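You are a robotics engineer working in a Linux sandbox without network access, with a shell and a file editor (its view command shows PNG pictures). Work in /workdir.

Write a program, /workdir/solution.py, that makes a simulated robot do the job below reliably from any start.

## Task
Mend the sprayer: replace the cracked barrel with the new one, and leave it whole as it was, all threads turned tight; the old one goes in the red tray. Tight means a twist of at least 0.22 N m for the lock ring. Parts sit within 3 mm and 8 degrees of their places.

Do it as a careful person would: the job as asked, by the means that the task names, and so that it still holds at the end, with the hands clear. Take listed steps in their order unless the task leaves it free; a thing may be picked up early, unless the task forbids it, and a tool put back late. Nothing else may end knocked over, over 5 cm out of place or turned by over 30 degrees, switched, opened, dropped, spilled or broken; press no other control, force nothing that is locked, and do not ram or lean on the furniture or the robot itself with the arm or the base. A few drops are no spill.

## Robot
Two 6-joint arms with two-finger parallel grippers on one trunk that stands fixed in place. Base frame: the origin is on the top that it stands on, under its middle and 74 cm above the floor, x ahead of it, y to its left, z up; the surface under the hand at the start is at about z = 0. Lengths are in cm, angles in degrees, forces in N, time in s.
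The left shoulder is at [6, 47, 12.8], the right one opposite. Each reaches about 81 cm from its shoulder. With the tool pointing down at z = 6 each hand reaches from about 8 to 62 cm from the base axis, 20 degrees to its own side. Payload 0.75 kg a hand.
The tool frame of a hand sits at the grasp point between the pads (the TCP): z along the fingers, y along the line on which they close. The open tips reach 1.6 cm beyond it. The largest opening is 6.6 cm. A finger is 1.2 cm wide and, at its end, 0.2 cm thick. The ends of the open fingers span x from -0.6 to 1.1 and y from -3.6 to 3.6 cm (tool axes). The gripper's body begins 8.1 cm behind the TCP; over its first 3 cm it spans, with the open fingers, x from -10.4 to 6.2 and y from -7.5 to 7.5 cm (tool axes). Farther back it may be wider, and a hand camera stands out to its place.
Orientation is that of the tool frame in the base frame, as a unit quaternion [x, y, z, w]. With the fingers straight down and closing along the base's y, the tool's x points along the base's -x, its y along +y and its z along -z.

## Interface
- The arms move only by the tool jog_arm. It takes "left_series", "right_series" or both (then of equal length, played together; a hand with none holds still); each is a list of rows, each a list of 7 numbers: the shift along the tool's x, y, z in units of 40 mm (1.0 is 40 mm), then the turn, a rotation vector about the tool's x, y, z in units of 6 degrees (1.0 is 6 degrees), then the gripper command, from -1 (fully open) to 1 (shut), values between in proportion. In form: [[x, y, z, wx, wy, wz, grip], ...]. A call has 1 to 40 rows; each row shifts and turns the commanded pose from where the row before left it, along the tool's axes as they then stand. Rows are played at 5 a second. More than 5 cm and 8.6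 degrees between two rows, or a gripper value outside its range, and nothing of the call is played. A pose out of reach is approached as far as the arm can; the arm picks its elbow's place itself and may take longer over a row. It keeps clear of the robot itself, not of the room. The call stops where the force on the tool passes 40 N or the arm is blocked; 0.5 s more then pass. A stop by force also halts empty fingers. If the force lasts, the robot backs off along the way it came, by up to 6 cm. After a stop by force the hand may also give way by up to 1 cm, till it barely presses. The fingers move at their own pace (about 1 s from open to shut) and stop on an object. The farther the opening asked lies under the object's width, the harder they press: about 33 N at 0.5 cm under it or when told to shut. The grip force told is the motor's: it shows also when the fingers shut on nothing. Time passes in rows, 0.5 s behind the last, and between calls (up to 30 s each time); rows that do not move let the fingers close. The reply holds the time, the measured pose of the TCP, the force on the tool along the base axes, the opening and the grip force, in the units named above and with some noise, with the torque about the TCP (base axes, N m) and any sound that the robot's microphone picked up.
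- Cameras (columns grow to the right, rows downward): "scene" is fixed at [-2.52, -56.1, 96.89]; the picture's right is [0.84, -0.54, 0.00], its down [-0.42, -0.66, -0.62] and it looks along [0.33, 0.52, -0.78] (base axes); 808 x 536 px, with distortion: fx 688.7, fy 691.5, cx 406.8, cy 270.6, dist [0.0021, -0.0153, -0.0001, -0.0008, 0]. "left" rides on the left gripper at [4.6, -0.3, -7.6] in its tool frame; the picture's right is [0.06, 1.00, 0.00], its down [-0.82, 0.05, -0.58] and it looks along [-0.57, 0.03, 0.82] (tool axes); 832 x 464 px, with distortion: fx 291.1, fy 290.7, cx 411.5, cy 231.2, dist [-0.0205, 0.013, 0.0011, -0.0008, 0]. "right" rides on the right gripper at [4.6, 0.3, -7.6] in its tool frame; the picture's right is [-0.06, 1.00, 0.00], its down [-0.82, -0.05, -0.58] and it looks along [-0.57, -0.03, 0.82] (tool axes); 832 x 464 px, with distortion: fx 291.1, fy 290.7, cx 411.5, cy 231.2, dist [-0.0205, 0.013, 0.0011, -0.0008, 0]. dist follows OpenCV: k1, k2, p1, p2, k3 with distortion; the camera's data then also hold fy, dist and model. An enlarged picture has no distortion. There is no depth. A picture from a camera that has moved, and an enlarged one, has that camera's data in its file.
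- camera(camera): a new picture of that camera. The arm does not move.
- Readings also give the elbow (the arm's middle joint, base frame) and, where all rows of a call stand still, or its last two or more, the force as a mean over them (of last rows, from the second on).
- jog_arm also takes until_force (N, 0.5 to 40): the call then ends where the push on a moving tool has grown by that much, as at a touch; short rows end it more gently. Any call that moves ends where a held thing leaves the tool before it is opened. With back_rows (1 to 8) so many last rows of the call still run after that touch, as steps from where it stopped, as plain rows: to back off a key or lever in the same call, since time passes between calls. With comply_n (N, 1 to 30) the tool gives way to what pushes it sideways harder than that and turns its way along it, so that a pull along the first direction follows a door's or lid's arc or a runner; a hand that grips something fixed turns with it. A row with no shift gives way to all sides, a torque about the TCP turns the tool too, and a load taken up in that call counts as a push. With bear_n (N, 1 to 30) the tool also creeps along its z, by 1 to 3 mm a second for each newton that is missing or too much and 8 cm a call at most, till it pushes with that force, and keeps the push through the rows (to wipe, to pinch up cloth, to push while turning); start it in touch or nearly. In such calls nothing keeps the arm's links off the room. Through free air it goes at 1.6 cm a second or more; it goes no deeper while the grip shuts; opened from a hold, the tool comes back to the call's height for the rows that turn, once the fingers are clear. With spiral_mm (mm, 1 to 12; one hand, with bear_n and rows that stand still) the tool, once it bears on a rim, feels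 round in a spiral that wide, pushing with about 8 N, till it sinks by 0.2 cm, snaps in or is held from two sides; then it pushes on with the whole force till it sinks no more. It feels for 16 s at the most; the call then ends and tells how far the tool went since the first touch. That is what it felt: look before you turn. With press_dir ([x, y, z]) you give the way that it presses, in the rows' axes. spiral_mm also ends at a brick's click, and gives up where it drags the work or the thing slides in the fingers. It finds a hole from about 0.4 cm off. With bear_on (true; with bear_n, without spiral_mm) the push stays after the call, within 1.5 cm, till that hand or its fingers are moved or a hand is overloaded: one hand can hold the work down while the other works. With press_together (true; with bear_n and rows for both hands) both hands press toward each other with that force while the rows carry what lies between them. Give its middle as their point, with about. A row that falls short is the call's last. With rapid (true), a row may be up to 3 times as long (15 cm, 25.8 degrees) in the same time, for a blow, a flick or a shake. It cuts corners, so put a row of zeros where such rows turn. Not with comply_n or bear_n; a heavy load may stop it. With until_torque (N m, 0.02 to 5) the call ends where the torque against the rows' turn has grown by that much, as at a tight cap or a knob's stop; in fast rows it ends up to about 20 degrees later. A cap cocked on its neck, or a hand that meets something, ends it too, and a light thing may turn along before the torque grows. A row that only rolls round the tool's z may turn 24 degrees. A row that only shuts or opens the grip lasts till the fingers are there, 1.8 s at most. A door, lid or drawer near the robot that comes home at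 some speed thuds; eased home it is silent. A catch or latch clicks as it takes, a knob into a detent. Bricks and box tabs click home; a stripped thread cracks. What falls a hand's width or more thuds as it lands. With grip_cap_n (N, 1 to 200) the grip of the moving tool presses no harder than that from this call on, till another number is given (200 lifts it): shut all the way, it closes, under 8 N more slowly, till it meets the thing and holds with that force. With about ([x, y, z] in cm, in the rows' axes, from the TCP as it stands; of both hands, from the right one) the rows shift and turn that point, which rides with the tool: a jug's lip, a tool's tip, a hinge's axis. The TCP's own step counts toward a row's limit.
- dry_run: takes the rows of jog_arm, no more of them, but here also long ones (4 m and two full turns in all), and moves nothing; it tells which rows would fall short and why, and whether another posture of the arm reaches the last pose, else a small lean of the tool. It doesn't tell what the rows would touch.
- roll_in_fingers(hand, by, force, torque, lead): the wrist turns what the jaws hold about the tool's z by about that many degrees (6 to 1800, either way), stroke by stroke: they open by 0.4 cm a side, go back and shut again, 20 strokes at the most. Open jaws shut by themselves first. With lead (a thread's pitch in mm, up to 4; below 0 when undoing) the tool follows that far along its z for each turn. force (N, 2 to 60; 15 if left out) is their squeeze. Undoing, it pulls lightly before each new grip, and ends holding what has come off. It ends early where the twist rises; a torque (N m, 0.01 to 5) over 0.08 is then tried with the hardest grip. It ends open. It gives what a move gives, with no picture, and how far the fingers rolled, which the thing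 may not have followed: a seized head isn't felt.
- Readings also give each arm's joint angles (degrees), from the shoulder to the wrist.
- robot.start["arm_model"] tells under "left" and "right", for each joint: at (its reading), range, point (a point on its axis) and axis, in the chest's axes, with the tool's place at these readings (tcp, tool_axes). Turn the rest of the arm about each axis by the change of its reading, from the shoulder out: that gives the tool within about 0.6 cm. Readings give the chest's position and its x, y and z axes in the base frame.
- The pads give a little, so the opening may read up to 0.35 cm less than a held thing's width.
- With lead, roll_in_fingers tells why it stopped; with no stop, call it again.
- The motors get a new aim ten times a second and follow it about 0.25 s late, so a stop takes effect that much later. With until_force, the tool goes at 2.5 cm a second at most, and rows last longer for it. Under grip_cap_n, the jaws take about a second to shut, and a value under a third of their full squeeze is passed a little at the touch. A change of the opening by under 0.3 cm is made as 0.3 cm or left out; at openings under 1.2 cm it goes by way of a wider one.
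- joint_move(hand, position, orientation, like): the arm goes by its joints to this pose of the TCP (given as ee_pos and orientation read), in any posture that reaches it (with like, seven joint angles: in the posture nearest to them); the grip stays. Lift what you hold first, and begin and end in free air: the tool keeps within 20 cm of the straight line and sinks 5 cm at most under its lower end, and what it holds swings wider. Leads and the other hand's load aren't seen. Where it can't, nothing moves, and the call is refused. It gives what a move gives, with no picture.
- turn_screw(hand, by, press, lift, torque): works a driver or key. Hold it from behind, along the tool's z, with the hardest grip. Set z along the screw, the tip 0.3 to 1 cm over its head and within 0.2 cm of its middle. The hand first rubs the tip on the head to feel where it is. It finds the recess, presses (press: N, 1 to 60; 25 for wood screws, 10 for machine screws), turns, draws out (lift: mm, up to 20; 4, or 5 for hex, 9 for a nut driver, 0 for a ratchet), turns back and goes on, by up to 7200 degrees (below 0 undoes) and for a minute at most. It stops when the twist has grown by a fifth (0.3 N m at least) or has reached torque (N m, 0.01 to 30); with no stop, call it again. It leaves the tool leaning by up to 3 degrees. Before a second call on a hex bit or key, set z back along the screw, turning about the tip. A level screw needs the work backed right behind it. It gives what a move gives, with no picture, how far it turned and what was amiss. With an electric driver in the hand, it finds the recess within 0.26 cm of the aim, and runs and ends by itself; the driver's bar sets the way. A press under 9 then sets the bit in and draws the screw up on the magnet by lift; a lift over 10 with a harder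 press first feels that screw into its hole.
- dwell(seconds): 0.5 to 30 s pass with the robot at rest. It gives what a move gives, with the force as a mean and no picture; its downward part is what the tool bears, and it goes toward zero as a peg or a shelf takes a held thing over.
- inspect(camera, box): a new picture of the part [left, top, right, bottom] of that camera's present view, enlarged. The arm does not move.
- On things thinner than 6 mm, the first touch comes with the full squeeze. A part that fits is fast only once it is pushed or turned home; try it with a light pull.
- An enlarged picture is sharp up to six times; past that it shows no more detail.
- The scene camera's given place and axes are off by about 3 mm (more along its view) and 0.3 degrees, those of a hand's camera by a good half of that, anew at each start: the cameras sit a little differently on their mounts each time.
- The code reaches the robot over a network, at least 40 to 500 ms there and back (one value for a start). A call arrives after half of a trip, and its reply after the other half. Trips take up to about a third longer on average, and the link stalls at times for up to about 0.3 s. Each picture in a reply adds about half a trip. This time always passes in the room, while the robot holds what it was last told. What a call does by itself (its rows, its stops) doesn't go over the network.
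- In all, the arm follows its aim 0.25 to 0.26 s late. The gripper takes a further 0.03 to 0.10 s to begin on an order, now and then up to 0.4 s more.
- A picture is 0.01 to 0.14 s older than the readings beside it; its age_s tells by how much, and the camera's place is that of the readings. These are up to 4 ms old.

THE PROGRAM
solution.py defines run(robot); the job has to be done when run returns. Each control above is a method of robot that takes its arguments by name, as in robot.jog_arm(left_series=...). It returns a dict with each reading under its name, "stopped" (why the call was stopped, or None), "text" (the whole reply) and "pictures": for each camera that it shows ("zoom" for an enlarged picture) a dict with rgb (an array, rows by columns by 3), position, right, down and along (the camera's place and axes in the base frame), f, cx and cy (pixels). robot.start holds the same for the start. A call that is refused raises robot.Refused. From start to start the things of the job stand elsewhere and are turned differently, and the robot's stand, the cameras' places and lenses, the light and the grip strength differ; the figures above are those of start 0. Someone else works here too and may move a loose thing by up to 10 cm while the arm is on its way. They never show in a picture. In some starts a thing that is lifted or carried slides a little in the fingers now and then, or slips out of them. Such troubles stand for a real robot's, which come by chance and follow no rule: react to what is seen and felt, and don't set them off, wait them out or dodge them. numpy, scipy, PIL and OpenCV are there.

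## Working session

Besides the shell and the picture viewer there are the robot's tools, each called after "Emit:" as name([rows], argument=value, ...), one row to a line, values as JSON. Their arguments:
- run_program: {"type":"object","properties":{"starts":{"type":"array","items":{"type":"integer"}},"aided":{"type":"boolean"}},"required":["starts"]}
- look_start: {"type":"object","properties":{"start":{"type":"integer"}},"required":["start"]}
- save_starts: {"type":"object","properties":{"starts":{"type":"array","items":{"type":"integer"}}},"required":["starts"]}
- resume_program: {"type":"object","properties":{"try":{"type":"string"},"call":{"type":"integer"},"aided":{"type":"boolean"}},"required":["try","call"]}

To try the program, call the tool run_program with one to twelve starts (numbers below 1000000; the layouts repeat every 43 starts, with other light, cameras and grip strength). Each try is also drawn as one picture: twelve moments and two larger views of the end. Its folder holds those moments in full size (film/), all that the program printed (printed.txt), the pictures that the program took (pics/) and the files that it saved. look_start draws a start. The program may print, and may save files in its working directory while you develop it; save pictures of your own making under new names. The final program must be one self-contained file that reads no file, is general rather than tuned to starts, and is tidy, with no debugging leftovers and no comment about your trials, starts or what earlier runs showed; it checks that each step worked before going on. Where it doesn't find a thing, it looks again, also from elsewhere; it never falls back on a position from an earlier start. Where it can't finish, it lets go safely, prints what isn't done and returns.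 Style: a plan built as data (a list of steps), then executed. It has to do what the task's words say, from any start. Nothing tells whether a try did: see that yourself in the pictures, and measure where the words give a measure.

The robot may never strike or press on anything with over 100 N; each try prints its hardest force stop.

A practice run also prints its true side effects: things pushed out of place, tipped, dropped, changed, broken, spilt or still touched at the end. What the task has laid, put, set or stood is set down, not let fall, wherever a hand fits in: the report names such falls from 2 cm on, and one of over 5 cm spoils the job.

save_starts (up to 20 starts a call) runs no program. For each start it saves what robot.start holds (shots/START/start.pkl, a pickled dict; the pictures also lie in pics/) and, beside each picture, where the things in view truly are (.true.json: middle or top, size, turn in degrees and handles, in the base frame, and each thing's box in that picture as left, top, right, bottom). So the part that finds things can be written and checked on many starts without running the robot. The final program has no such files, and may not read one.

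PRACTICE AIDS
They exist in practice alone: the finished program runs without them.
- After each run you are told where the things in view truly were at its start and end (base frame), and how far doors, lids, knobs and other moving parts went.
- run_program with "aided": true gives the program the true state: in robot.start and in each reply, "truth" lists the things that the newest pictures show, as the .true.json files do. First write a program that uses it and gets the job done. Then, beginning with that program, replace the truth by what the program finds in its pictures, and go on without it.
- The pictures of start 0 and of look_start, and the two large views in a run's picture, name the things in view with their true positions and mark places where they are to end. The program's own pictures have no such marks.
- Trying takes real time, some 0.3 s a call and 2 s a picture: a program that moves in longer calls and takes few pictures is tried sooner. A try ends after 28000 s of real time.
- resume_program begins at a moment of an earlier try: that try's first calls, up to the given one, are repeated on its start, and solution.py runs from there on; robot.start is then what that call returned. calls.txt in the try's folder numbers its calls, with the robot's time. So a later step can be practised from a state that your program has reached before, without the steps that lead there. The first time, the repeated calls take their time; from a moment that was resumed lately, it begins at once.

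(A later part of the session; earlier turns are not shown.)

```bash
cd /workdir && cat src/c_parts.py src/d_vision.py; cat dev/build.py dev/tail.py
```

```text
PAINTS = {  # tones (see View), counted from the table's
    "table": (0.0, 0.0, 0.0),
    "cream": (0.08, 0.05, -0.08),
    "frosted": (0.04, -0.02, -0.05),
    "white": (0.17, -0.02, 0.0),
    "black": (-0.47, 0.04, -0.02),
    "orange": (-0.06, 0.72, -0.38),
    "yellow": (0.0, 0.1, -1.0),
    "brass": (-0.16, 0.27, -0.8),
    "blue": (-0.25, -0.26, 0.4),
    "brown": (-0.33, 0.26, -0.36),
    "maroon": (-0.4, 0.3, 0.0),
    "red": (-0.18, 0.9, 0.0),
    "hollow": (0.0, 0.0, 0.0),  # a bore may show any tone
}
PAD = vec(0.15, 0, 0.8)  # where the fingers take a part, in the tool's axes
PAINT_NAMES = list(PAINTS)
PAINT_TONES = np.array(list(PAINTS.values()))
HOLLOW = PAINT_NAMES.index("hollow")


class Thing:
    """Something on the table. Its shape stands on the origin of its own frame."""

    convincing = 0.8  # the merit of a fit that needs no second try

    def __init__(self, name, shape, paint, height, radius, yaws=(0,)):
        self.name, self.shape, self.paint, self.yaws = name, shape, paint, yaws
        self.height, self.radius, self.middle = height, radius, height / 2 * UP

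    def ways_to_rest(self, x, y):
        return [standing(x, y, yaw) for yaw in self.yaws]

    def guesses(self, pose):
        """The poses to start from for a thing that was last seen in this one."""
        return [pose.turned(angle) for angle in (0, 8, -8, 18, -18)]

    def second_guesses(self, pose, eye):
        return []


class Part(Thing):
    """A round part of the pump. `seat` is the height of its foot in the sprayer, `mouth` that of
    the rim it goes past. `holds` gives, for each lean of the fingers from its axis, the height
    at which they take it. `width` is the opening read when it is held."""

    convincing = 0.86

    def __init__(self, name, shape, paint, height, seat, mouth, holds, width, squeeze):
        super().__init__(name, shape, paint, height, max(solid.ra for solid in shape))
        self.seat, self.mouth, self.holds, self.width, self.squeeze = seat, mouth, holds, width, squeeze
        ends = min(0.7 * self.radius, height / 2)
        self.balls = np.array([(0, 0, z, self.radius) for z in np.linspace(ends, height - ends, 4)])

    def grasp(self, lean=0, roll=0):
        """The tool's pose in the part's frame."""
        R = pointing(0, 90 - lean, roll)
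        return Pose(self.holds[lean] * UP - R @ PAD, R)

    def hold_after(self, grasp):
        """Its pose in the tool's axes once the fingers have shut, which turns it square to them."""
        R = swing(grasp.R[:, 1], grasp.R[:, 1] * (1, 1, 0)) @ grasp.R
        return Pose(grasp(PAD) - R @ PAD, R).inverse()

    def level(self, tilt):
        """The height of its middle as it stands or lies on the table."""
        return (self.radius + self.width / 2) / 2 if 45 < abs(tilt) < 135 else self.height / 2

    def resting(self, x, y, tilt=0.0, yaw=0.0):
        """On the table with its middle over (x, y): upright, lying (tilt 90) or upside down."""
        R = spin(yaw) @ turn([0, tilt, 0])
        return Pose(vec(x, y, self.level(tilt)) - R @ self.middle, R)

    def ways_to_rest(self, x, y):
        lying = [self.resting(x, y, 90, yaw) for yaw in np.arange(0, 360, 22.5)]
        return [self.resting(x, y), self.resting(x, y, 180)] + lying

    def guesses(self, pose):
        return [pose]

    def second_guesses(self, pose, eye):
        """Poses on the table that look much like this one from `eye`, either way round: gloss can mislead a fit."""
        ray = pose(self.middle) - eye
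        grounded = pose.shifted(ray * (self.level(pose.tilt) - pose(self.middle)[2]) / min(ray[2], -1))
        ways = grounded, grounded @ Pose(2 * self.middle, turn([0, 180, 0]))
        return [way.shifted(spin(137 * k) @ (0.3 * np.sqrt(k), 0, 0)) for k in range(12) for way in ways]


def bore(height, radius):
    return lathe("hollow", (height - 0.02, radius), (height + 0.02, radius))


def barrel(name, paint):
    shape = (lathe("maroon", (0, 1.33), (0.3, 1.33))
             + lathe(paint, (0.3, 1.44), (8.55, 1.44), (8.55, 1.95), (8.85, 1.95), (8.85, 1.5), (10.6, 1.5))
             + bore(10.6, 1.1))
    holds = {0: 10.1, 15: 10.25, 25: 10.35, 45: 5.0, 55: 5.2, 65: 5.5, 75: 5.8, 90: 5.0, 125: 5.0}
    return Part(name, shape, paint, 10.6, seat=7.3, mouth=15.8, holds=holds, width=2.75, squeeze=200)


OLD_BARREL = barrel("cracked barrel", "brown")
NEW_BARREL = barrel("new barrel", "blue")
RING = Part("lock ring",
            lathe("black", (0, 2.72), (1.8, 2.72), (1.8, 2.05), (2.6, 2.05)) + bore(0, 2.17) + bore(2.6, 1.53),
            "black", 2.6, seat=14.6, mouth=17.9, holds={0: 1.25, 35: 1.2, 55: 1.2, 90: 1.0, 125: 1.0, 145: 1.0},
            width=5.25, squeeze=200)
PLUNGER = Part("plunger",
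               lathe("orange", (0, 1.05), (0.65, 1.05)) + lathe("cream", (0.65, 0.47), (7.1, 0.47))
               + lathe("orange", (7.1, 1.42), (8.65, 1.42), (9.0, 1.27)), "orange", 9.0,
               seat=10.9, mouth=17.9, holds={0: 8.2, 45: 8.0, 55: 8.0, 65: 8.0, 75: 8.0, 90: 8.0, 125: 7.9},
               width=2.68, squeeze=200)
CUP = Part("dosing cup",
           lathe("frosted", (0, 2.5), (4.1, 2.19)) + lathe("white", (4.1, 2.19), (4.11, 2.19)) + bore(0, 2.35),
           "white", 4.1, seat=16.5, mouth=19.9, holds={0: 1.9, 35: 2.0, 45: 2.0, 55: 2.0, 90: 2.0, 125: 2.0, 135: 2.0},
           width=4.65, squeeze=10)
ASSEMBLED = [OLD_BARREL, RING, PLUNGER, CUP]

# The sprayer's handle points along its x.
HANDLE_BAR = vec(8.85, 0.0, 9.3)
HANDLE = [
    Cone((2.6, 0, 13.55), (7.65, 0, 13.55), 0.8, 0.8, "black"),
    Cone((7.65, 0, 13.45), (8.75, 0, 12.25), 0.8, 0.8, "black"),
    Cone((8.85, 0, 6.0), (8.85, 0, 12.25), 0.8, 0.8, "black"),
]
BODY = (lathe("black", (0, 4.9), (0.65, 4.9))
        + lathe("cream", (0.65, 5.3), (9.4, 5.3), (10.6, 5.03), (11.6, 3.9), (12.5, 2.6))
        + lathe("black", (12.5, 2.83), (14.4, 2.83), (14.4, 2.1), (15.8, 2.1))
        + [Block((4.56, -0.7, 14.3), (7.86, 0.7, 14.76), "orange"),
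           Cone((-2.6, 0, 13.55), (-7.6, 0, 13.55), 0.51, 0.51, "black"),
           Cone((-7.6, 0, 13.55), (-8.9, 0, 13.55), 0.64, 0.64, "brass"),
           Cone((-8.9, 0, 13.55), (-9.75, 0, 13.55), 0.64, 0.23, "brass"),
           Cone((0, -2.7, 13.5), (0, -3.5, 13.5), 0.45, 0.45, "yellow"),
           Cone((0, -3.5, 13.5), (0, -3.9, 13.5), 0.72, 0.72, "yellow")])
SPRAYER = Thing("sprayer", BODY + HANDLE, "black", 24.0, 5.3, yaws=range(0, 360, 20))
TRAY = Thing("red tray",
             [Block((-5, -6, 0), (5, 6, 2.4), "red"), Block((-3.5, -7.5, 0), (3.5, 7.5, 2.4), "red")]
             + [Cone((x, y, 0), (x, y, 2.4), 1.5, 1.5, "red") for x in (-3.5, 3.5) for y in (-6, 6)],
             "red", 2.4, 5.0, yaws=range(0, 180, 15))
TRAY_FLOOR = 0.4
HANDLE_WIDTH = 1.4
FACET = 30  # the barrels have twelve sides, and a corner toward the handle
THREAD_PITCH, THREAD_TURN = 0.3, 720


# ---------------------------------------------------------------- seeing

class View:
    """A picture with its camera. Colours are kept as tones: brightness, redness and blueness
    on a log scale, so that steps between two paints depend little on the light."""

    def __init__(self, picture, correction=Pose()):
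        axes = np.array([picture["right"], picture["down"], picture["along"]], float).T
        self.pose = correction @ Pose(picture["position"], Rotation.from_matrix(axes).as_matrix())
        self.focus = vec(picture["f"], picture.get("fy", picture["f"]))
        self.centre = vec(picture["cx"], picture["cy"])
        self.lens = np.array(picture.get("dist", np.zeros(5)), float)
        self.rgb = np.asarray(picture["rgb"])
        self.size = vec(self.rgb.shape[1], self.rgb.shape[0])
        self.blocked_at = np.full(self.rgb.shape[:2], 1e3, np.float32)
        smooth = cv2.GaussianBlur(self.rgb.astype(np.float32), (0, 0), 0.9)
        r, g, b = cv2.split(np.log(smooth + 14))
        self.tones = cv2.merge([0.45 * np.log(smooth.mean(axis=2) + 14), r - g, b - g])

    def bend(self, flat):
        k1, k2, p1, p2, k3 = self.lens
        x, y = flat[..., 0], flat[..., 1]
        rr = np.minimum(x * x + y * y, 4.0)
        gain = 1 + rr * (k1 + rr * (k2 + rr * k3))
        return np.stack([x * gain + 2 * p1 * x * y + p2 * (rr + 2 * x * x),
                         y * gain + 2 * p2 * x * y + p1 * (rr + 2 * y * y)], axis=-1)

    def project(self, points):
        q = (np.asarray(points, float) - self.pose.p) @ self.pose.R
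        flat = (q[..., :2] / np.maximum(q[..., 2:], 0.05)).clip(-4, 4)
        return self.bend(flat) * self.focus + self.centre

    def rays(self, pixels):
        bent = (np.asarray(pixels, float) - self.centre) / self.focus
        flat = bent
        for _ in range(4 if self.lens.any() else 0):
            flat = flat + 0.9 * (bent - self.bend(flat))
        return unit(np.concatenate([flat, np.ones_like(flat[..., :1])], axis=-1) @ self.pose.R.T)

    def scale(self, point):
        """Pixels to the centimetre at that point."""
        return self.focus[0] / max((point - self.pose.p) @ self.pose.axis, 1.0)

    def shows(self, points):
        """Which points are in the picture and not behind the robot."""
        pixels = self.project(points)
        inside = ((pixels > 2) & (pixels < self.size - 3)).all(axis=-1)
        at = np.where(inside[..., None], pixels, 0).astype(int)
        return inside & (np.linalg.norm(points - self.pose.p, axis=-1) < self.blocked_at[at[..., 1], at[..., 0]])

    def sample(self, pixels):
        """Tones at a table of pixels (rows, columns, 2)."""
        return cv2.remap(self.tones, pixels.astype(np.float32), None, cv2.INTER_LINEAR,
                         borderMode=cv2.BORDER_REPLICATE)

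    def block_by_balls(self, balls):
        ranges = np.linalg.norm(balls[:, :3] - self.pose.p, axis=1)
        for k in np.argsort(-ranges):
            centre, radius = balls[k, :3], balls[k, 3]
            if (centre - self.pose.p) @ self.pose.axis > 2 * radius:
                cv2.circle(self.blocked_at, self.project(centre).astype(int).tolist(),
                           int(radius * self.scale(centre)) + 1, float(ranges[k] + radius), -1)

    def block_by_hull(self, points):
        hull = cv2.convexHull(self.project(points).astype(np.int32))
        cv2.fillConvexPoly(self.blocked_at, hull, 0.0)
        cv2.polylines(self.blocked_at, [hull], True, 0.0, int(0.025 * self.focus[0]))


def cast(placed, eye, rays):
    """Depth and paint of what each ray meets first, among (shape, pose) pairs."""
    nearest, paints = np.full(len(rays), np.inf), np.zeros(len(rays), int)
    for shape, pose in placed:
        start, directions = (eye - pose.p) @ pose.R, rays @ pose.R
        for solid in shape:
            depths = solid.depth(start, directions)
            paints[depths < nearest] = PAINT_NAMES.index(solid.paint)
            nearest = np.minimum(nearest, depths)
    return nearest, paints


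class Edges:
    """Where a shape at a pose would show a step of colour in a view, and what step.
    `others` are placed shapes that may hide it or lie behind it."""

    def __init__(self, view, shape, pose, others=(), step=0.25):
        eye, own = view.pose.p, [(shape, pose)]
        outlines = [solid.outline((eye - pose.p) @ pose.R, step) for solid in shape]
        points, along = (np.vstack(column) for column in zip(*outlines))
        world = pose(points)
        reach = np.linalg.norm(world - eye, axis=1)
        front = cast(own, eye, unit(world - eye))[0] > reach - 0.06
        points, along, world, reach = points[front], along[front], world[front], reach[front]
        pixels = view.project(world)
        normals = unit(view.project(world + 0.01 * along @ pose.R.T) - pixels)[:, ::-1] * (-1, 1)
        aside = max(1.5, 0.08 * view.scale(pose.p))
        rays = view.rays(np.vstack([pixels + aside * normals, pixels - aside * normals]))
        depths, paints = (a.reshape(2, -1) for a in cast(own, eye, rays))
        self.possible = max(1, int((paints[0] != paints[1]).sum()))
        other_depths, other_paints = (a.reshape(2, -1) for a in cast(others, eye, rays))
        other_paints[other_paints == HOLLOW] = PAINT_NAMES.index("black")
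        paints = np.where(np.isinf(depths), other_paints, paints)
        keep = (paints[0] != paints[1]) & (other_depths > reach - 0.5).all(axis=0) & view.shows(world)
        self.points, self.pixels, self.normals = points[keep], pixels[keep], normals[keep]
        change = PAINT_TONES[paints[0, keep]] - PAINT_TONES[paints[1, keep]]
        # Shade and gloss weaken steps of brightness.
        self.strength = np.linalg.norm(change * (0.5, 1, 1), axis=1).clip(0.1, 0.6)
        self.strength[(paints[:, keep] == HOLLOW).any(axis=0)] = 0.1
        self.either_way = self.strength < 0.15
        self.change = unit(change)

    def __len__(self):
        return len(self.points)

    @property
    def share(self):
        return min(1.0, len(self) / self.possible)

    def match(self, difference):
        """How well tone differences (edges, cases, 3) agree with the steps that are expected."""
        along = np.einsum("eck,ek->ec", difference, self.change)
        size = np.linalg.norm(difference, axis=2)
        return np.where(self.either_way[:, None], size, 2 * along - size) / self.strength[:, None]

    def best_shift(self, view, radius):
        """The shift of the whole outline, within `radius` pixels, that fits the picture best."""
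        gap = max(1.5, radius / 9)
        line = gap * np.arange(-int(radius / gap + 0.01), int(radius / gap + 0.01) + 1)
        shifts = np.stack(np.meshgrid(line, line), axis=-1).reshape(-1, 2)
        at, out = self.pixels[:, None] + shifts, (gap + 0.5) * self.normals[:, None]
        match = (2 * self.match(view.sample(at + out) - view.sample(at - out))).clip(0, 1)
        scores = np.average(match, axis=0, weights=self.strength)
        return shifts[scores.argmax()], float(scores.max())

    def offsets(self, view, radius, width):
        """For each point, how far along its normal the likeliest step lies, and how clear it is."""
        gap = width / 3
        count = int(radius / gap) + 1
        line = np.arange(-count - 3, count + 4) * gap
        tones = view.sample(self.pixels[:, None] + line[:, None] * self.normals[:, None])
        line = line[3:-3]
        broad = self.match(tones[:, 6:] - tones[:, :-6])
        sharp = self.match(tones[:, 4:-2] - tones[:, 2:-4])
        liking = np.sqrt(broad.clip(0, 1) * sharp.clip(0, None)) * np.exp(-0.5 * (line / radius) ** 2)
        best = liking[:, 1:-1].argmax(axis=1) + 1
        rows = np.arange(len(self))
        before, peak, after = (sharp[rows, best + k] for k in (-1, 0, 1))
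        nudge = (0.5 * (after - before) / np.maximum(2 * peak - before - after, 1e-6)).clip(-1, 1)
        return line[best] + gap * nudge, (2.5 * broad[rows, best]).clip(0, 1)


class Fit:
    """A pose found in a picture: `share` of the outline is in sight, `quality` of that is borne out.
    `support` also counts how long that outline is."""

    def __init__(self, pose, quality=0.0, share=0.0, count=0):
        self.pose, self.quality, self.share = pose, quality, share
        self.merit = quality * min(1.0, 0.4 + share)
        self.support = (quality - 0.3) * count

    def __bool__(self):
        return bool(self.merit > 0.5 and self.share > 0.3)


NO_FIT = Fit(Pose())


def fit_outline(view, shape, guess, pivot, freedom, radius, others=()):
    """Draw a shape's outline onto the picture's edges, from a guess that may be `radius` off.
    `freedom` is how far the guess is trusted: level shift, height, tilt and yaw about `pivot`."""
    level, height, tilt, yaw = freedom
    trust = np.diag(1 / vec(level, level, height, tilt, tilt, yaw) ** 2)

    def posed(x):
        R = turn(x[3:])
        return Pose(pivot + x[:3] + R @ (guess.p - pivot), R @ guess.R)

    x = np.zeros(6)
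    stages = [("shift", radius)] + [("shift", radius / 3)] * (radius > 2) + [("draw", r) for r in (3, 2, 1.4, 1)]
    for kind, reach in stages:
        edges = Edges(view, shape, posed(x), others)
        if len(edges) < 12:
            return Fit(posed(x))
        scale = view.scale(posed(x)(edges.points).mean(axis=0))
        tight = max(1.2, 0.07 * scale)
        if kind == "shift":
            shift = edges.best_shift(view, reach * scale)[0]
            offsets, clear = edges.normals @ shift, np.ones(len(edges))
            noise, softnesses = 0.15 * reach * scale, [1e3]
        else:
            offsets, clear = edges.offsets(view, 2 * reach * tight, max(1.5, 0.05 * scale))
            noise, softnesses = 0.5 * reach * tight, np.geomspace(2, 0.7, 5) * reach * tight
        goals = edges.pixels + offsets[:, None] * edges.normals

        def misses(x):
            return ((goals - view.project(posed(x)(edges.points))) * edges.normals).sum(axis=1)

        miss = misses(x)
        slope = np.array([(miss - misses(x + 0.01 * e)) / 0.01 for e in np.eye(6)]).T
        for round_, softness in enumerate(softnesses):
            left = miss - slope @ change if round_ else miss
            weight = clear / (1 + (left / softness) ** 2) ** 2 * 30 / len(edges) / noise ** 2
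            change = np.linalg.solve(slope.T @ (weight[:, None] * slope) + trust,
                                     slope.T @ (weight * miss) - trust @ x)
        x = x + change
    borne = clear * (np.abs(misses(x)) < 1.3 * tight)
    return Fit(posed(x), float(np.average(borne, weights=edges.strength + 0.2)), edges.share, len(edges))
"""build.py final | build.py [resume=RUN,STEP] [upto=N] [exp=FILE]"""
import sys,glob,pickle
src=''.join(open(f).read() for f in sorted(glob.glob('/workdir/src/*.py')))
o=dict(a.split('=') for a in sys.argv[1:] if '=' in a)
if 'final' not in sys.argv:
    res=None
    if 'resume' in o:
        r,k=o['resume'].split(','); r=r.split('.'); res=(glob.glob('/workdir/runs/%03d_start%s'%(int(r[0]),r[1] if r[1:] else '*'))[0],int(k))
    src+=f"\nRESUME={res}\nUPTO={o.get('upto')}\n"+open('/workdir/dev/tail.py').read()+(open(o['exp']).read() if 'exp' in o else '')
    if res:
        d=res[0]; print('resume',d.split('/')[-1],'call',pickle.load(open(d+'/points.pkl','rb'))[res[1]][0])
compile(src,'solution.py','exec'); open('/workdir/solution.py','w').write(src); print(src.count('\n'),'lines')


# ======================= development harness (never part of the final program) =======================
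import io as _io, pickle as _pk, time as _tm, glob as _gl, traceback as _tb, sys as _sys
np.set_printoptions(precision=2, suppress=True, linewidth=200)
_G = globals()
_THINGS = {t.name: t for t in (SPRAYER, TRAY, OLD_BARREL, NEW_BARREL, RING, PLUNGER, CUP)}
_TN = {SPRAYER: 'hand sprayer', TRAY: 'red tray', OLD_BARREL: 'cracked barrel', NEW_BARREL: 'barrel', RING: 'lock ring', PLUNGER: 'pump plunger', CUP: 'dosing cup'}
class _S: robot = None; job = None; depth = 0; fits = []; pic = -1; truth = {}; t0 = _tm.time()
class _Rec:
    def __init__(s, robot, n0=0):
        s.r = robot; s.start = robot.start; s.Refused = robot.Refused; s.n = n0; s.log = []; s.time = robot.start.get('time', 0)
    def __getattr__(s, name):
        f = getattr(s.r, name)
        def g(**kw):
            s.n += 1
            try: r = f(**kw)
            except s.Refused as e:
                s.log.append((s.n, name, kw, str(e))); _p('REFUSED', name, e); raise
            s.time = r.get('time', s.time)
            c = {k: v for k, v in r.items() if k != 'pictures'}
            c['pictures'] = {k: {**p, 'rgb': cv2.imencode('.png', np.asarray(p['rgb']), [cv2.IMWRITE_PNG_COMPRESSION, 1])[1]} for k, p in (r.get('pictures') or {}).items()}
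            if c['pictures']:
                _S.pic = s.n; _S.truth = {t['name']: t for t in r.get('truth') or []}
            s.log.append((s.n, name, kw, c))
            extra = [l for l in r['text'].split('\n') if l and not l.startswith(('left_', 'right_', 'chest', 'time')) and 'joints allow' not in l and not l.startswith('stops so far')]
            if extra and name not in ('camera', 'inspect'): _p('  NOTE', name, extra)
            return r
        return g
_TR = []
def _p(*a): _TR.append(' '.join(map(str, ('%3d %6.1f %s' % (_S.robot.n, _S.robot.time, ' ' * _S.depth), *a))))
_print = print
def _print2(*a):
    _p('PRINT', *a)
    if not str(a[0]).startswith('done'): _print(*a)
def _f(x):
    if isinstance(x, Pose): return '<%s y%.0f t%.1f>' % (x.p, x.yaw, x.tilt)
    if isinstance(x, Thing): return x.name
    if isinstance(x, Arm): return x.side[0].upper()
    if isinstance(x, Fit): return 'q%.2f s%.2f %s' % (x.quality, x.share, _f(x.pose))
    if isinstance(x, View): return 'view'
    if isinstance(x, float): return '%.2f' % x
    if isinstance(x, (list, tuple)): return '[' + ' '.join(map(_f, x)) + ']'
    return str(x)
def _trace(cls, name, after=None, enter=True):
    if not hasattr(cls, name): return
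    f = getattr(cls, name)
    def g(self, *a, **k):
        if enter: _p(name, *map(_f, ((self,) if isinstance(self, Arm) else ()) + a))
        _S.depth += 1; n = _S.robot.n
        try: r = f(self, *a, **k)
        except Exception as e:
            if not hasattr(e, 'told'):
                _p('TROUBLE', e); e.told = 1
                if not isinstance(e, Trouble): print('BUG', _tb.format_exc())
            raise
        finally: _S.depth -= 1
        if after: after(self, r, _S.robot.n - n, *a, **k)
        return r
    setattr(cls, name, g)
def _state(arm): return '%s w%.2f F%s tw%.2f q6 %.1f' % (arm.pose.p, arm.read('grip_width'), np.array(arm.read('contact_force')), arm.twist, arm.posture[5])
def _tr(thing):
    t = _S.truth.get(_TN[thing])
    return 'TRUE %s y%.0f t%d' % (t['centre'], t['yaw'], t.get('tilt', 0)) if t else ''
def _mid(thing, pose): return pose(vec(.12, 0, 7.9) if thing is SPRAYER else thing.middle)
_fo = fit_outline
def fit_outline(view, shape, guess, pivot, freedom, radius, others=()):
    r = _fo(view, shape, guess, pivot, freedom, radius, others)
    if not _S.__dict__.get('hunting'): _keep(view, shape, guess, r, others, (pivot, freedom, radius))
    return r
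def _keep(view, shape, guess, r, others, args):
    _S.fits.append(dict(n=_S.pic, cam=view.pose, blocked=cv2.imencode('.png', view.blocked_at.clip(0, 255).astype(np.uint8))[1], shape=shape, guess=guess, fit=r, others=others, args=args))
_hunt = Bench.hunt
def _hunt2(self, view, thing, within):
    _S.hunting = True; t = _tm.time()
    try: r = _hunt(self, view, thing, within)
    finally: _S.hunting = False
    _p('hunt', thing.name, _f(r), '%.1fs' % (_tm.time() - t)); _keep(view, self.shape(thing), r.pose, r, self.placed(thing), None); return r
Bench.hunt = _hunt2
for _n in 'survey remove discard install tighten unscrew keep_in_tray put_sprayer_back hold_sprayer take_for find pick_up set_down park bring slide grip_in_sprayer lift_out ring_comes_off eases_to take_handle insert recover look_for stand_afresh put_in_tray give_up let_go_of_sprayer'.split(): _trace(Job, _n)
_trace(Job, 'cross', lambda s, r, n, arm, goal: _p('travel', _f(arm), _f(goal), 'off', arm.pose.p - goal.p, '%.1f' % arm.pose.gap(goal)[1], 'q', arm.posture.round()), False)
_trace(Job, 'locate', lambda s, r, n, view, thing, radius, **k: _p('locate', thing.name, 'm%.2f q%.2f s%.2f' % (r.merit, r.quality, r.share), _mid(thing, r.pose), 'y%.1f t%.1f' % (r.pose.yaw, r.pose.tilt), _tr(thing)), False)
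def _hold(s, r, n, arm, view, **k):
    F = [f['fit'] for f in _S.fits if f['n'] == _S.pic and f['shape'] is arm.load.shape]; b = min(F, key=lambda f: length(f.pose.p - arm.load_pose.p))
    _p('hold', 'q%.2f s%.2f /%d' % (b.quality, b.share, len(F)), 'foot', arm.hold.p, 'axis', arm.hold.axis * 57.3, 'mid', _mid(arm.load, arm.load_pose), _tr(arm.load), 'h %.2f' % (s.sprayer.inverse() @ arm.load_pose).p[2])
_trace(Job, 'check_hold', _hold, False)
_trace(Job, 'spot_in_sprayer', lambda s, r, n, view, part: _p('spot', part.name, s.bench.fitted.get(part), ' '.join('q%.2f h%.2f t%.0f;' % (f['fit'].quality, s.sprayer.inverse()(f['fit'].pose(part.middle))[2] - part.middle[2], f['fit'].pose.tilt) for f in _S.fits if f['n'] == _S.pic and f['shape'] is part.shape), _tr(part)), False)
_trace(Job, 'is_in_tray', lambda s, r, n, part: _p('in tray', r, s.bench.places[TRAY].inverse()(s.bench.places[part](part.middle))), False)
_trace(Job, 'tightening_stroke', lambda s, r, n, fr: _p('stroke', r, 'wound %.0f' % s.wound, np.array(fr)), False)
_trace(Job, 'choose_work_place', lambda s, r, n, *a, **k: _p('work place', _f(s.work_place), 'back', s.bench.back), False)
_trace(Arm, 'learn', lambda s, r, n, *a: _p('errors', _f(s), s.errors), False)
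_trace(Arm, 'settle', lambda s, r, n, goal, *a, **k: _p('settle', _f(s), n, 'calls off', s.pose.p - goal.p, '%.1f' % s.pose.gap(goal)[1]), False)
for _n in ('shut', 'open', 'roll', 'bear'): _trace(Arm, _n, (lambda _n: lambda s, r, n, *a, **k: _p(_n, _f(s), _f([x for x in a if not isinstance(x, np.ndarray)]), _f(r), _state(s)))(_n), False)
class _P(_pk.Pickler):
    def persistent_id(s, o):
        if isinstance(o, Thing): return ('thing', o.name)
        if isinstance(o, _Rec): return ('robot', '')
        if isinstance(o, type) and _G.get(o.__name__) is o and o.__module__ == __name__: return ('class', o.__name__)
    def reducer_override(s, o):
        if type(o).__module__ == __name__ and not isinstance(o, type) and hasattr(o, '__dict__'): return (object.__new__, (type(o),), {k: v for k, v in o.__dict__.items() if k not in ('room',)})
        return NotImplemented
class _U(_pk.Unpickler):
    def persistent_load(s, i): return _THINGS[i[1]] if i[0] == 'thing' else _S.robot if i[0] == 'robot' else _G[i[1]]
def _dumps(o): b = _io.BytesIO(); _P(b).dump(o); return b.getvalue()
def _loads(b): return _U(_io.BytesIO(b)).load()
def run(robot):
    points = {}; _G['print'] = _print2
    if RESUME:
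        n, blob = _pk.load(open(RESUME[0] + '/points.pkl', 'rb'))[RESUME[1]]
        _S.robot = _Rec(robot, n); job = _loads(blob); job.bench.redraw()
    else:
        _S.robot = _Rec(robot); job = Job(_S.robot); job.left.readings.pop('pictures', 0); _p('mounts', job.left.mount_error, job.right.mount_error)
    first = RESUME[1] if RESUME else 0
    def marked(k, action):
        def g(job, *a):
            job.left.readings.pop('pictures', 0)
            if k not in points: points[k] = (_S.robot.n, _dumps(job))
            _p('=== STEP', k, PLAN[k][0], 'real %.0f s' % (_tm.time() - _S.t0))
            return getattr(job, action.__name__)(*a) if action.__name__ != 'g' else action(job, *a)
        return g
    try:
        carry_out(job, [(st[0], marked(k, st[1]), *st[2:]) for k, st in enumerate(PLAN)][first:UPTO])
        if 'experiment' in _G: experiment(job)
    except Exception: print(_tb.format_exc())
    finally:
        _p('END real %.0f s cpu %.0f s' % (_tm.time() - _S.t0, _tm.process_time()))
        open('trace.txt', 'w').write('\n'.join(_TR) + '\n'); _pk.dump(points, open('points.pkl', 'wb')); _pk.dump(_S.robot.log, open('calls.pkl', 'wb')); open('fits.pkl', 'wb').write(_dumps(_S.fits))
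```

```bash
cd /workdir && sed -n '/=== STEP 11/,$p' runs/027_start104/trace.txt | cut -c1-230 | head -190
```

```text
244  445.8  === STEP 11 put in the plunger real 1222 s
244  445.8  install plunger
244  445.8   look_for plunger
244  445.8   bring plunger
244  445.8   hold_sprayer
244  445.8   pick_up L plunger <[35.84 22.93 -0.36] y-30 t0.0> <[0.15 0.   9.  ] y180 t180.0>
245  449.4    travel L <[35.97 22.85 15.64] y150 t180.0> off [-0.03 -0.14  0.05] 1.1 q [-38.   6.  96.  -1.  78.  -9.]
246  449.4    locate plunger m0.98 q1.00 s1.00 [35.82 22.94  4.14] y-29.7 t0.7 TRUE [34.8, 22.7, 4.5] y-42 t0
248  452.6    settle L 1 calls off [-0.04 -0.01  0.02] 0.2
249  452.6    locate plunger m0.99 q1.00 s1.00 [35.85 22.96  4.27] y-29.7 t0.4 TRUE [34.8, 22.7, 4.5] y-42 t0
251  455.6    settle L 1 calls off [0.04 0.07 0.02] 0.3
252  457.2    shut L [200] None [36.   22.98  8.71] w2.69 F[ 3.1 -0.6  6.3] tw-0.02 q6 -9.5
253  459.0   insert plunger
254  463.7    travel L <[14.54  2.71 29.4 ] y100 t179.4> off [-0.37  0.18  0.63] 1.7 q [-80.  23.  43.   1. 113.   0.]
255  463.7    locate sprayer m0.96 q0.96 s0.69 [14.42  2.97  7.94] y-95.0 t0.5 TRUE [13.5, 2.4, 7.9] y-94 t0
255  463.7    hold q0.85 s0.70 /10 foot [ 0.23 -0.1   8.75] axis [ -0.87   1.49 -57.27] mid [14.24  3.03 25.78] TRUE [13.2, 2.6, 25.8] y-92 t0 h 21.24
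257  467.0    settle L 2 calls off [ 0.03  0.02 -0.04] 0.1
258  467.0    locate sprayer m0.95 q0.95 s0.70 [14.44  2.97  7.94] y-95.0 t0.5 TRUE [13.5, 2.4, 7.9] y-94 t0
258  467.0    hold q0.83 s0.71 /10 foot [ 0.27 -0.11  8.84] axis [ -1.52   1.41 -57.26] mid [14.53  2.95 24.11] TRUE [13.5, 2.5, 24.3] y-92 t0 h 19.57
259  468.9    settle L 1 calls off [ 0.01 -0.01  0.09] 0.2
259  468.9    eases_to 10.90 0.55
261  474.4     bear L [4.00 4.00] 4.34 [14.41  3.05 23.13] w2.69 F[  2.8 -16.8   4.8] tw-0.01 q6 0.9
262  478.6     bear L [4.00 3.62] 2.77 [14.33  3.23 20.37] w2.69 F[  3.2 -12.9   7.7] tw-0.02 q6 0.9
263  481.0     bear L [4.00 1.89] 0.02 [14.32  3.22 20.34] w2.69 F[  2.8 -11.6  10.2] tw0.01 q6 0.8
264  483.1     bear L [4.00 1.40 -4.00] 0.01 [14.3   3.21 20.33] w2.69 F[  2.3 -10.9   5.8] tw-0.03 q6 -3.0
265  485.1     bear L [4.00 1.40 8.00] 0.11 [14.3   3.12 20.22] w2.69 F[ 1.8 -6.   5.8] tw0.03 q6 4.5
266  487.1     bear L [4.00 1.40 -12.00] 0.04 [14.35  3.14 20.18] w2.69 F[  3.2 -13.3  12.2] tw-0.03 q6 -6.9
267  489.1     bear L [4.00 1.40 16.00] 0.03 [14.28  3.15 20.15] w2.69 F[ 0.3 -6.4  2.8] tw0.01 q6 8.4
268  491.2     bear L [4.00 1.40 -20.00] 0.11 [14.4   3.16 20.04] w2.69 F[ 1.3 -8.1  7.1] tw-0.01 q6 -11.1
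269  493.2     bear L [4.00 1.40 24.00] 0.27 [14.24  3.17 19.76] w2.69 F[ 1.1 -6.   4.5] tw0.00 q6 12.6
270  495.2     bear L [4.00 1.40 -28.00] -0.00 [14.31  3.23 19.77] w2.69 F[ 1.6 -7.4  9.4] tw-0.03 q6 -14.8
271  497.3     bear L [4.00 1.40 32.00] -0.01 [14.18  3.22 19.78] w2.69 F[ 0.2 -3.   5.7] tw0.06 q6 16.3
271  497.3    lift_out plunger
271  497.3     eases_to 18.00 0.10
273  503.1      bear L [4.00 4.00] 4.75 [14.2   3.2  24.53] w2.69 F[-2.8 13.  -7.4] tw-0.00 q6 16.8
274  506.2      bear L [4.00 2.53] 2.80 [14.31  2.92 27.33] w2.69 F[-1.7  9.5 -6.2] tw-0.00 q6 16.9
276  509.1    travel L <[14.41  2.92 29.28] y100 t178.4> off [0.02 0.02 0.02] 0.1 q [-80.  21.  48.   1. 110.   1.]
277  509.1    locate sprayer m0.97 q0.97 s0.71 [14.4   3.01  7.97] y-94.9 t0.2 TRUE [13.5, 2.4, 7.9] y-94 t0
277  509.1    hold q0.87 s0.69 /10 foot [ 0.33 -0.    8.7 ] axis [ -1.92   0.74 -57.26] mid [14.55  3.06 25.1 ] TRUE [13.5, 2.6, 25.1] y-91 t1 h 20.53
279  512.0    settle L 2 calls off [ 0.01 -0.05 -0.07] 0.4
280  512.0    locate sprayer m0.96 q0.96 s0.71 [14.42  3.01  7.94] y-94.8 t0.3 TRUE [13.5, 2.4, 7.9] y-94 t0
280  512.0    hold q0.85 s0.70 /1 foot [0.37 0.02 8.76] axis [ -2.18   0.61 -57.26] mid [14.41  3.09 24.14] TRUE [13.3, 2.6, 24.2] y-91 t1 h 19.60
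282  514.6    settle L 2 calls off [0.04 0.04 0.09] 0.1
282  514.6    eases_to 10.90 0.55
284  520.1     bear L [4.00 4.00] 4.23 [14.33  3.19 23.1 ] w2.69 F[  3.1 -16.    4.6] tw0.05 q6 0.6
285  524.3     bear L [4.00 3.69] 2.72 [14.23  3.33 20.38] w2.69 F[ 2.6 -9.9  5.7] tw0.01 q6 0.6
286  526.7     bear L [4.00 1.99] 0.01 [14.23  3.34 20.37] w2.69 F[ 2.7 -9.5  6.8] tw0.01 q6 0.6
287  528.7     bear L [4.00 1.40 -4.00] 0.06 [14.25  3.32 20.31] w2.69 F[  3.8 -11.4   8.6] tw-0.01 q6 -3.2
288  530.8     bear L [4.00 1.40 8.00] 0.01 [14.22  3.31 20.3 ] w2.69 F[ 0.7 -5.9  4.8] tw0.02 q6 4.5
289  532.8     bear L [4.00 1.40 -12.00] 0.09 [14.29  3.28 20.21] w2.69 F[ 2.9 -8.7  7.7] tw-0.02 q6 -7.5
290  534.9     bear L [4.00 1.40 16.00] 0.01 [14.22  3.27 20.2 ] w2.69 F[ 1.6 -6.2  4.3] tw0.02 q6 8.3
291  536.9     bear L [4.00 1.40 -20.00] 0.02 [14.28  3.3  20.18] w2.69 F[ 2.3 -6.3  7. ] tw-0.02 q6 -11.3
292  538.9     bear L [4.00 1.40 24.00] 0.06 [14.19  3.25 20.12] w2.69 F[ 1.9 -6.4  5.2] tw0.02 q6 12.3
293  541.0     bear L [4.00 1.40 -28.00] 0.09 [14.3   3.23 20.03] w2.69 F[ 2.5 -8.9  7.8] tw-0.02 q6 -15.6
294  543.0     bear L [4.00 1.40 32.00] 0.26 [14.16  3.24 19.78] w2.69 F[  3.1 -11.5   8. ] tw0.02 q6 16.2
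294  543.0    lift_out plunger
294  543.0     eases_to 18.00 0.10
296  548.8      bear L [4.00 4.00] 4.87 [14.11  3.35 24.88] w2.69 F[-1.9 12.3 -6.4] tw0.03 q6 16.5
297  551.9      bear L [4.00 2.40] 2.81 [14.13  3.13 27.69] w2.69 F[-1.8 12.6 -8.2] tw0.02 q6 16.5
299  554.7    travel L <[14.41  2.88 29.2 ] y100 t178.0> off [-0.11 -0.06  0.06] 0.2 q [-80.  21.  49.   0. 108.   0.]
300  554.7    locate sprayer m0.95 q0.95 s0.72 [14.32  3.01  7.99] y-94.7 t0.1 TRUE [13.4, 2.4, 7.9] y-94 t0
300  554.7    hold q0.88 s0.70 /1 foot [0.41 0.07 8.7 ] axis [ -2.58   0.08 -57.24] mid [14.39  2.89 25.06] TRUE [13.4, 2.5, 25.1] y-90 t1 h 20.47
301  556.4    settle L 1 calls off [ 0.01 -0.12 -0.44] 0.7
302  556.4    locate sprayer m0.96 q0.96 s0.70 [14.35  3.    7.95] y-94.6 t0.1 TRUE [13.4, 2.4, 7.9] y-94 t0
302  556.4    hold q0.84 s0.72 /10 foot [0.36 0.06 8.77] axis [ -2.49   0.03 -57.25] mid [14.37  2.88 23.79] TRUE [13.3, 2.4, 23.9] y-90 t0 h 19.24
303  558.0    settle L 1 calls off [0.07 0.02 0.02] 0.4
303  558.0    eases_to 10.90 0.55
305  563.5     bear L [4.00 4.00] 4.61 [14.37  3.16 22.7 ] w2.69 F[  2.7 -15.2   6.1] tw0.02 q6 0.7
306  567.5     bear L [4.00 3.41] 2.45 [14.35  3.29 20.26] w2.69 F[  2.8 -13.8   7.8] tw0.05 q6 0.9
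307  570.0     bear L [4.00 1.88] 0.02 [14.35  3.29 20.24] w2.69 F[ 1.6 -6.7  4.4] tw-0.00 q6 0.9
308  571.2    open L [] None [14.34  3.37 20.09] w6.58 F[ 1.5 -5.3  2.3] tw-0.03 q6 0.9
310  573.2   locate sprayer m0.92 q0.92 s0.91 [14.35  2.95  7.95] y-94.7 t0.4 TRUE [13.4, 2.4, 7.9] y-94 t0
310  573.2   spot plunger 10.9 q1.00 h11.13 t3; q1.00 h11.20 t3; q1.00 h11.26 t4; q1.00 h11.36 t4; q0.18 h14.19 t1; q0.21 h14.94 t0; q0.18 h15.50 t2; q0.19 h16.32 t2; q0.18 h17.45 t2; q0.17 h17.94 t2; TRUE [13.4, 2.5, 15.4] y-90 t
310  573.2  PRINT done: put in the plunger
310  573.2  === STEP 12 put on the dosing cup real 1547 s
310  573.2  install dosing cup
310  573.2   look_for dosing cup
310  573.2   bring dosing cup
310  573.2   hold_sprayer
310  573.2   pick_up L dosing cup <[27.95 32.93  0.01] y-30 t0.0> <[0.15 0.   2.7 ] y180 t180.0>
311  577.4    travel L <[28.08 32.86  9.71] y150 t180.0> off [-0.19 -0.45 -0.15] 0.6 q [-33. -12. 129.  -1.  63.  -3.]
312  577.4    locate dosing cup m0.98 q0.99 s1.00 [27.95 32.96  2.04] y-29.7 t0.8 TRUE [26.9, 32.7, 2.1] y-45 t0
314  580.6    settle L 1 calls off [-0.03  0.07 -0.08] 0.5
315  580.6    locate dosing cup m0.89 q0.90 s1.00 [28.01 32.95  2.06] y-29.7 t0.9 TRUE [26.9, 32.7, 2.1] y-45 t0
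317  583.6    settle L 1 calls off [-0.02 -0.02  0.  ] 0.6
318  586.2    shut L [10] None [28.04 32.87  2.55] w4.62 F[ 1.4 -0.4  1.8] tw-0.05 q6 -3.5
319  588.0   insert dosing cup
320  592.7    travel L <[14.46  2.83 25.15] y100 t179.6> off [-0.14  0.16  0.22] 1.2 q [-80.  19.  59.   1. 102.   0.]
321  592.7    locate sprayer m0.83 q0.97 s0.46 [14.37  2.91  7.94] y-94.4 t0.5 TRUE [13.4, 2.4, 7.9] y-94 t0
321  592.7    hold q0.96 s0.65 /1 foot [0.02 0.1  2.48] axis [ -0.56   0.67 -57.29] mid [14.45  3.02 24.94] TRUE [13.4, 2.6, 24.8] y-95 t1 h 22.85
322  594.3    settle L 1 calls off [ 0.08 -0.08 -0.36] 0.4
323  594.3    locate sprayer m0.83 q0.92 s0.50 [14.36  2.93  7.95] y-94.5 t0.4 TRUE [13.4, 2.4, 7.9] y-94 t0
323  594.3    hold q0.96 s0.66 /1 foot [0.09 0.04 2.51] axis [ -0.73   0.71 -57.29] mid [14.52  2.96 23.4 ] TRUE [13.4, 2.5, 23.3] y-95 t0 h 21.30
324  596.0    settle L 1 calls off [ 0.02 -0.04 -0.11] 0.2
324  596.0    eases_to 16.50 0.55
326  601.2     bear L [4.00 3.96] 3.67 [14.32  3.09 19.28] w4.65 F[  3.6 -11.4   7.2] tw-0.03 q6 0.1
327  603.5     bear L [4.00 1.67] 0.00 [14.31  3.1  19.28] w4.65 F[  2.4 -11.4   9. ] tw-0.05 q6 0.1
328  604.5    open L [] None [14.28  3.19 19.21] w6.58 F[ 0.  -2.6  1.3] tw0.02 q6 -0.0
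330  606.5   locate sprayer m0.77 q0.77 s0.92 [14.36  2.89  8.03] y-94.9 t1.2 TRUE [13.4, 2.4, 7.9] y-94 t0
330  606.5   spot dosing cup 16.5 q0.94 h16.62 t4; q0.93 h16.65 t4; q0.84 h16.78 t3; q0.54 h18.20 t6; q0.42 h19.32 t5; TRUE [13.3, 2.8, 18.8] y-95 t6
330  606.5  PRINT done: put on the dosing cup
330  606.5  === STEP 13 slide the sprayer back real 1633 s
330  606.5  put_sprayer_back
331  611.6   travel L <[29. 47. 33.] y180 t180.0> off [ 0.31 -0.06 -0.42] 1.1 q [  1. -20.  92.  -1. 109.   0.]
332  611.6   locate red tray m0.78 q0.87 s0.51 [21.45 17.13  0.38] y101.2 t2.1 TRUE [20.3, 15.9, 1.2] y-81 t0
332  611.6   slide <[30.24 -4.79  0.  ] y-98 t0.0>
336  619.9   let_go_of_sprayer
337  621.2    open R [5.00] None [ 28.3  -13.69   9.24] w5.04 F[-4.6 -2.4  2.6] tw-0.03 q6 -143.5
338  623.4   find sprayer [R]
339  628.1    travel R <[ 24.29 -15.22  27.  ] y-120 t180.0> off [-0.21 -0.31  0.29] 0.6 q [60.  1. 80. -0. 98.  0.]
340  628.1    locate sprayer m0.93 q0.95 s1.00 [29.05 -4.99  7.92] y-96.7 t0.3 TRUE [29.1, -5.2, 7.9] y-96 t0
340  628.1    errors R [-0.08 -0.02 -0.12  0.79  0.05 -3.68]
340  628.1  PRINT done: slide the sprayer back
340  628.1  === STEP 14 see that the cracked barrel is still in the tray real 1675 s
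340  628.1  keep_in_tray cracked barrel
340  628.1    find red tray
341  631.9     travel R <[ 29. -47.  33.] y180 t180.0> off [ 0.19  0.09 -0.09] 0.6 q [ -0. -21.  92.   0. 109.   0.]
342  634.6     travel L <[15.94 27.78 21.  ] y117 t180.0> off [ 0.13 -0.11 -0.1 ] 0.9 q [-63. -27. 119.   1.  88.  -1.]
343  634.6     locate red tray m0.94 q0.95 s0.92 [21.12 15.83  0.82] y98.5 t4.4 TRUE [20.3, 15.9, 1.2] y-81 t0
343  634.6    find cracked barrel
344  636.2     travel L <[15.99 26.66 21.  ] y116 t180.0> off [-0.13  0.44 -0.18] 0.7 q [-64. -26. 119.   0.  87.  -1.]
345  636.2     locate cracked barrel m0.95 q0.96 s0.81 [21.28 15.86  5.31] y-21.7 t0.8 TRUE [20.4, 15.9, 5.7] y-36 t0
345  636.2   in tray True [ 0.   -0.16  5.68]
345  636.2  PRINT done: see that the cracked barrel is still in the tray
345  636.2  === STEP 15 take the hands clear real 1683 s
346  639.4  travel L <[29. 47. 33.] y180 t180.0> off [ 0.13 -0.32 -0.31] 1.2 q [ -0. -21.  92.  -1. 109.   0.]
346  639.4  PRINT done: take the hands clear
346  639.4  END real 1685 s cpu 35 s
```

```bash
cd /workdir; grep -h "spot dosing cup" runs/02[57]_start*/trace.txt | cut -c1-220
```

```text
294  536.2   spot dosing cup 16.5 q0.92 h16.51 t1; q0.91 h16.54 t1; q0.55 h17.57 t2; q0.46 h18.63 t4; q0.42 h19.34 t3; TRUE [18.0, 8.3, 18.5] y-74 t0
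295  565.4   spot dosing cup 16.5 q0.94 h16.51 t1; q0.94 h16.53 t1; q0.57 h17.61 t2; q0.52 h18.07 t2; q0.30 h19.14 t1; TRUE [22.3, 9.0, 18.5] y-85 t0
300  583.6   spot dosing cup 16.5 q0.94 h16.50 t1; q0.96 h16.51 t1; q0.90 h16.56 t1; q0.51 h18.32 t3; q0.53 h19.22 t4; TRUE [14.4, 6.8, 18.5] y-70 t0
289  527.0   spot dosing cup 16.5 q0.95 h16.52 t1; q0.95 h16.53 t1; q0.95 h16.56 t1; q0.45 h18.71 t4; q0.40 h18.84 t4; TRUE [17.5, 8.9, 18.5] y-87 t0
291  589.1   spot dosing cup 16.5 q0.95 h16.50 t1; q0.95 h16.52 t1; q0.94 h16.54 t1; q0.46 h18.64 t3; q0.47 h19.08 t3; TRUE [20.6, 4.9, 18.5] y-93 t0
335  591.0   spot dosing cup 16.5 q0.93 h16.50 t1; q0.91 h16.52 t1; q0.64 h17.61 t2; q0.60 h18.91 t2; q0.52 h19.21 t3; TRUE [13.4, 7.2, 18.5] y-76 t0
289  540.8   spot dosing cup 16.5 q0.98 h16.51 t1; q0.99 h16.53 t1; q0.60 h17.55 t1; q0.42 h18.76 t2; q0.42 h20.18 t3; TRUE [27.6, 13.4, 18.5] y-101 t0
307  622.8   spot dosing cup 16.698357571527012 q0.93 h16.70 t7; q0.80 h16.86 t4; q0.73 h17.12 t1; q0.55 h18.34 t2; q0.51 h19.40 t4; TRUE [22.4, 8.0, 18.8] y-102 t6
332  663.4   spot dosing cup 16.5 q0.93 h16.50 t1; q0.94 h16.51 t1; q0.81 h16.75 t2; q0.49 h18.57 t2; q0.44 h19.33 t2; TRUE [22.3, 8.4, 18.5] y-103 t0
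300  550.8   spot dosing cup 16.5 q0.96 h16.48 t1; q0.95 h16.50 t1; q0.61 h17.49 t1; q0.51 h18.53 t5; q0.47 h19.61 t3; TRUE [12.8, 6.8, 18.5] y-15 t0
289  638.4   spot dosing cup 16.5 q0.94 h16.50 t1; q0.94 h16.51 t1; q0.86 h16.87 t4; q0.55 h18.67 t6; q0.36 h20.17 t1; TRUE [31.1, 15.1, 18.5] y-138 t0
294  536.5   spot dosing cup 16.5 q0.94 h16.50 t1; q0.94 h16.52 t1; q0.79 h16.80 t3; q0.43 h18.77 t3; q0.41 h19.53 t4; TRUE [22.3, 4.7, 18.5] y-99 t0
293  514.9   spot dosing cup 16.5 q0.97 h16.51 t1; q0.95 h16.53 t1; q0.70 h16.93 t1; q0.57 h18.22 t3; q0.37 h19.96 t2; TRUE [28.2, 12.5, 18.5] y-99 t0
294  542.5   spot dosing cup 16.5 q0.95 h16.49 t1; q0.95 h16.52 t1; q0.95 h16.54 t1; q0.48 h18.49 t2; q0.43 h18.98 t4; TRUE [12.8, 5.8, 18.5] y-11 t0
313  574.7   spot dosing cup 16.5 q0.97 h16.48 t1; q0.97 h16.49 t1; q0.97 h16.52 t1; q0.38 h19.64 t4; q0.39 h19.76 t0; TRUE [25.9, 10.3, 18.5] y-124 t0
330  606.5   spot dosing cup 16.5 q0.94 h16.62 t4; q0.93 h16.65 t4; q0.84 h16.78 t3; q0.54 h18.20 t6; q0.42 h19.32 t5; TRUE [13.3, 2.8, 18.8] y-95 t6
418  742.9   spot dosing cup 16.5 q0.96 h16.52 t1; q0.96 h16.54 t2; q0.96 h16.55 t2; q0.52 h18.28 t2; q0.42 h19.32 t2; TRUE [26.5, 10.2, 18.5] y-95 t0
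296  509.4   spot dosing cup 16.5 q0.96 h16.50 t1; q0.95 h16.52 t1; q0.65 h17.57 t1; q0.55 h18.21 t3; q0.37 h19.53 t5; TRUE [39.9, 20.1, 18.5] y-54 t0
297  545.0   spot dosing cup 16.5 q0.97 h16.51 t1; q0.96 h16.52 t1; q0.96 h16.54 t1; q0.58 h18.10 t3; q0.43 h18.93 t3; TRUE [22.3, 9.1, 18.5] y-89 t0
290  559.9   spot dosing cup 16.5 q0.96 h16.50 t1; q0.98 h16.52 t1; q0.97 h16.54 t1; q0.50 h18.61 t3; q0.49 h19.05 t3; TRUE [26.6, 12.6, 18.5] y-76 t0
298  536.1   spot dosing cup 16.5 q0.96 h16.51 t1; q0.96 h16.53 t1; q0.98 h16.55 t1; q0.51 h18.67 t2; q0.61 h19.47 t7; TRUE [12.6, 6.8, 18.5] y-89 t0
291  508.2   spot dosing cup 16.5 q0.96 h16.52 t1; q0.96 h16.54 t1; q0.53 h18.35 t4; q0.56 h18.45 t4; q0.52 h18.96 t4; TRUE [23.6, 11.0, 18.5] y-84 t0
296  594.5   spot dosing cup 16.5 q0.93 h16.51 t1; q0.93 h16.53 t1; q0.93 h16.57 t1; q0.49 h18.32 t2; q0.52 h18.82 t3; TRUE [18.5, 9.2, 18.5] y-66 t0
302  579.8   spot dosing cup 16.5 q0.93 h16.51 t1; q0.93 h16.53 t1; q0.93 h16.55 t1; q0.46 h18.26 t2; q0.43 h19.91 t4; TRUE [15.3, 7.0, 18.5] y-77 t0
291  596.7   spot dosing cup 16.5 q0.97 h16.49 t1; q0.96 h16.50 t1; q0.63 h17.19 t1; q0.42 h18.27 t2; q0.30 h19.46 t1; TRUE [23.4, 3.2, 18.5] y-126 t0
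```

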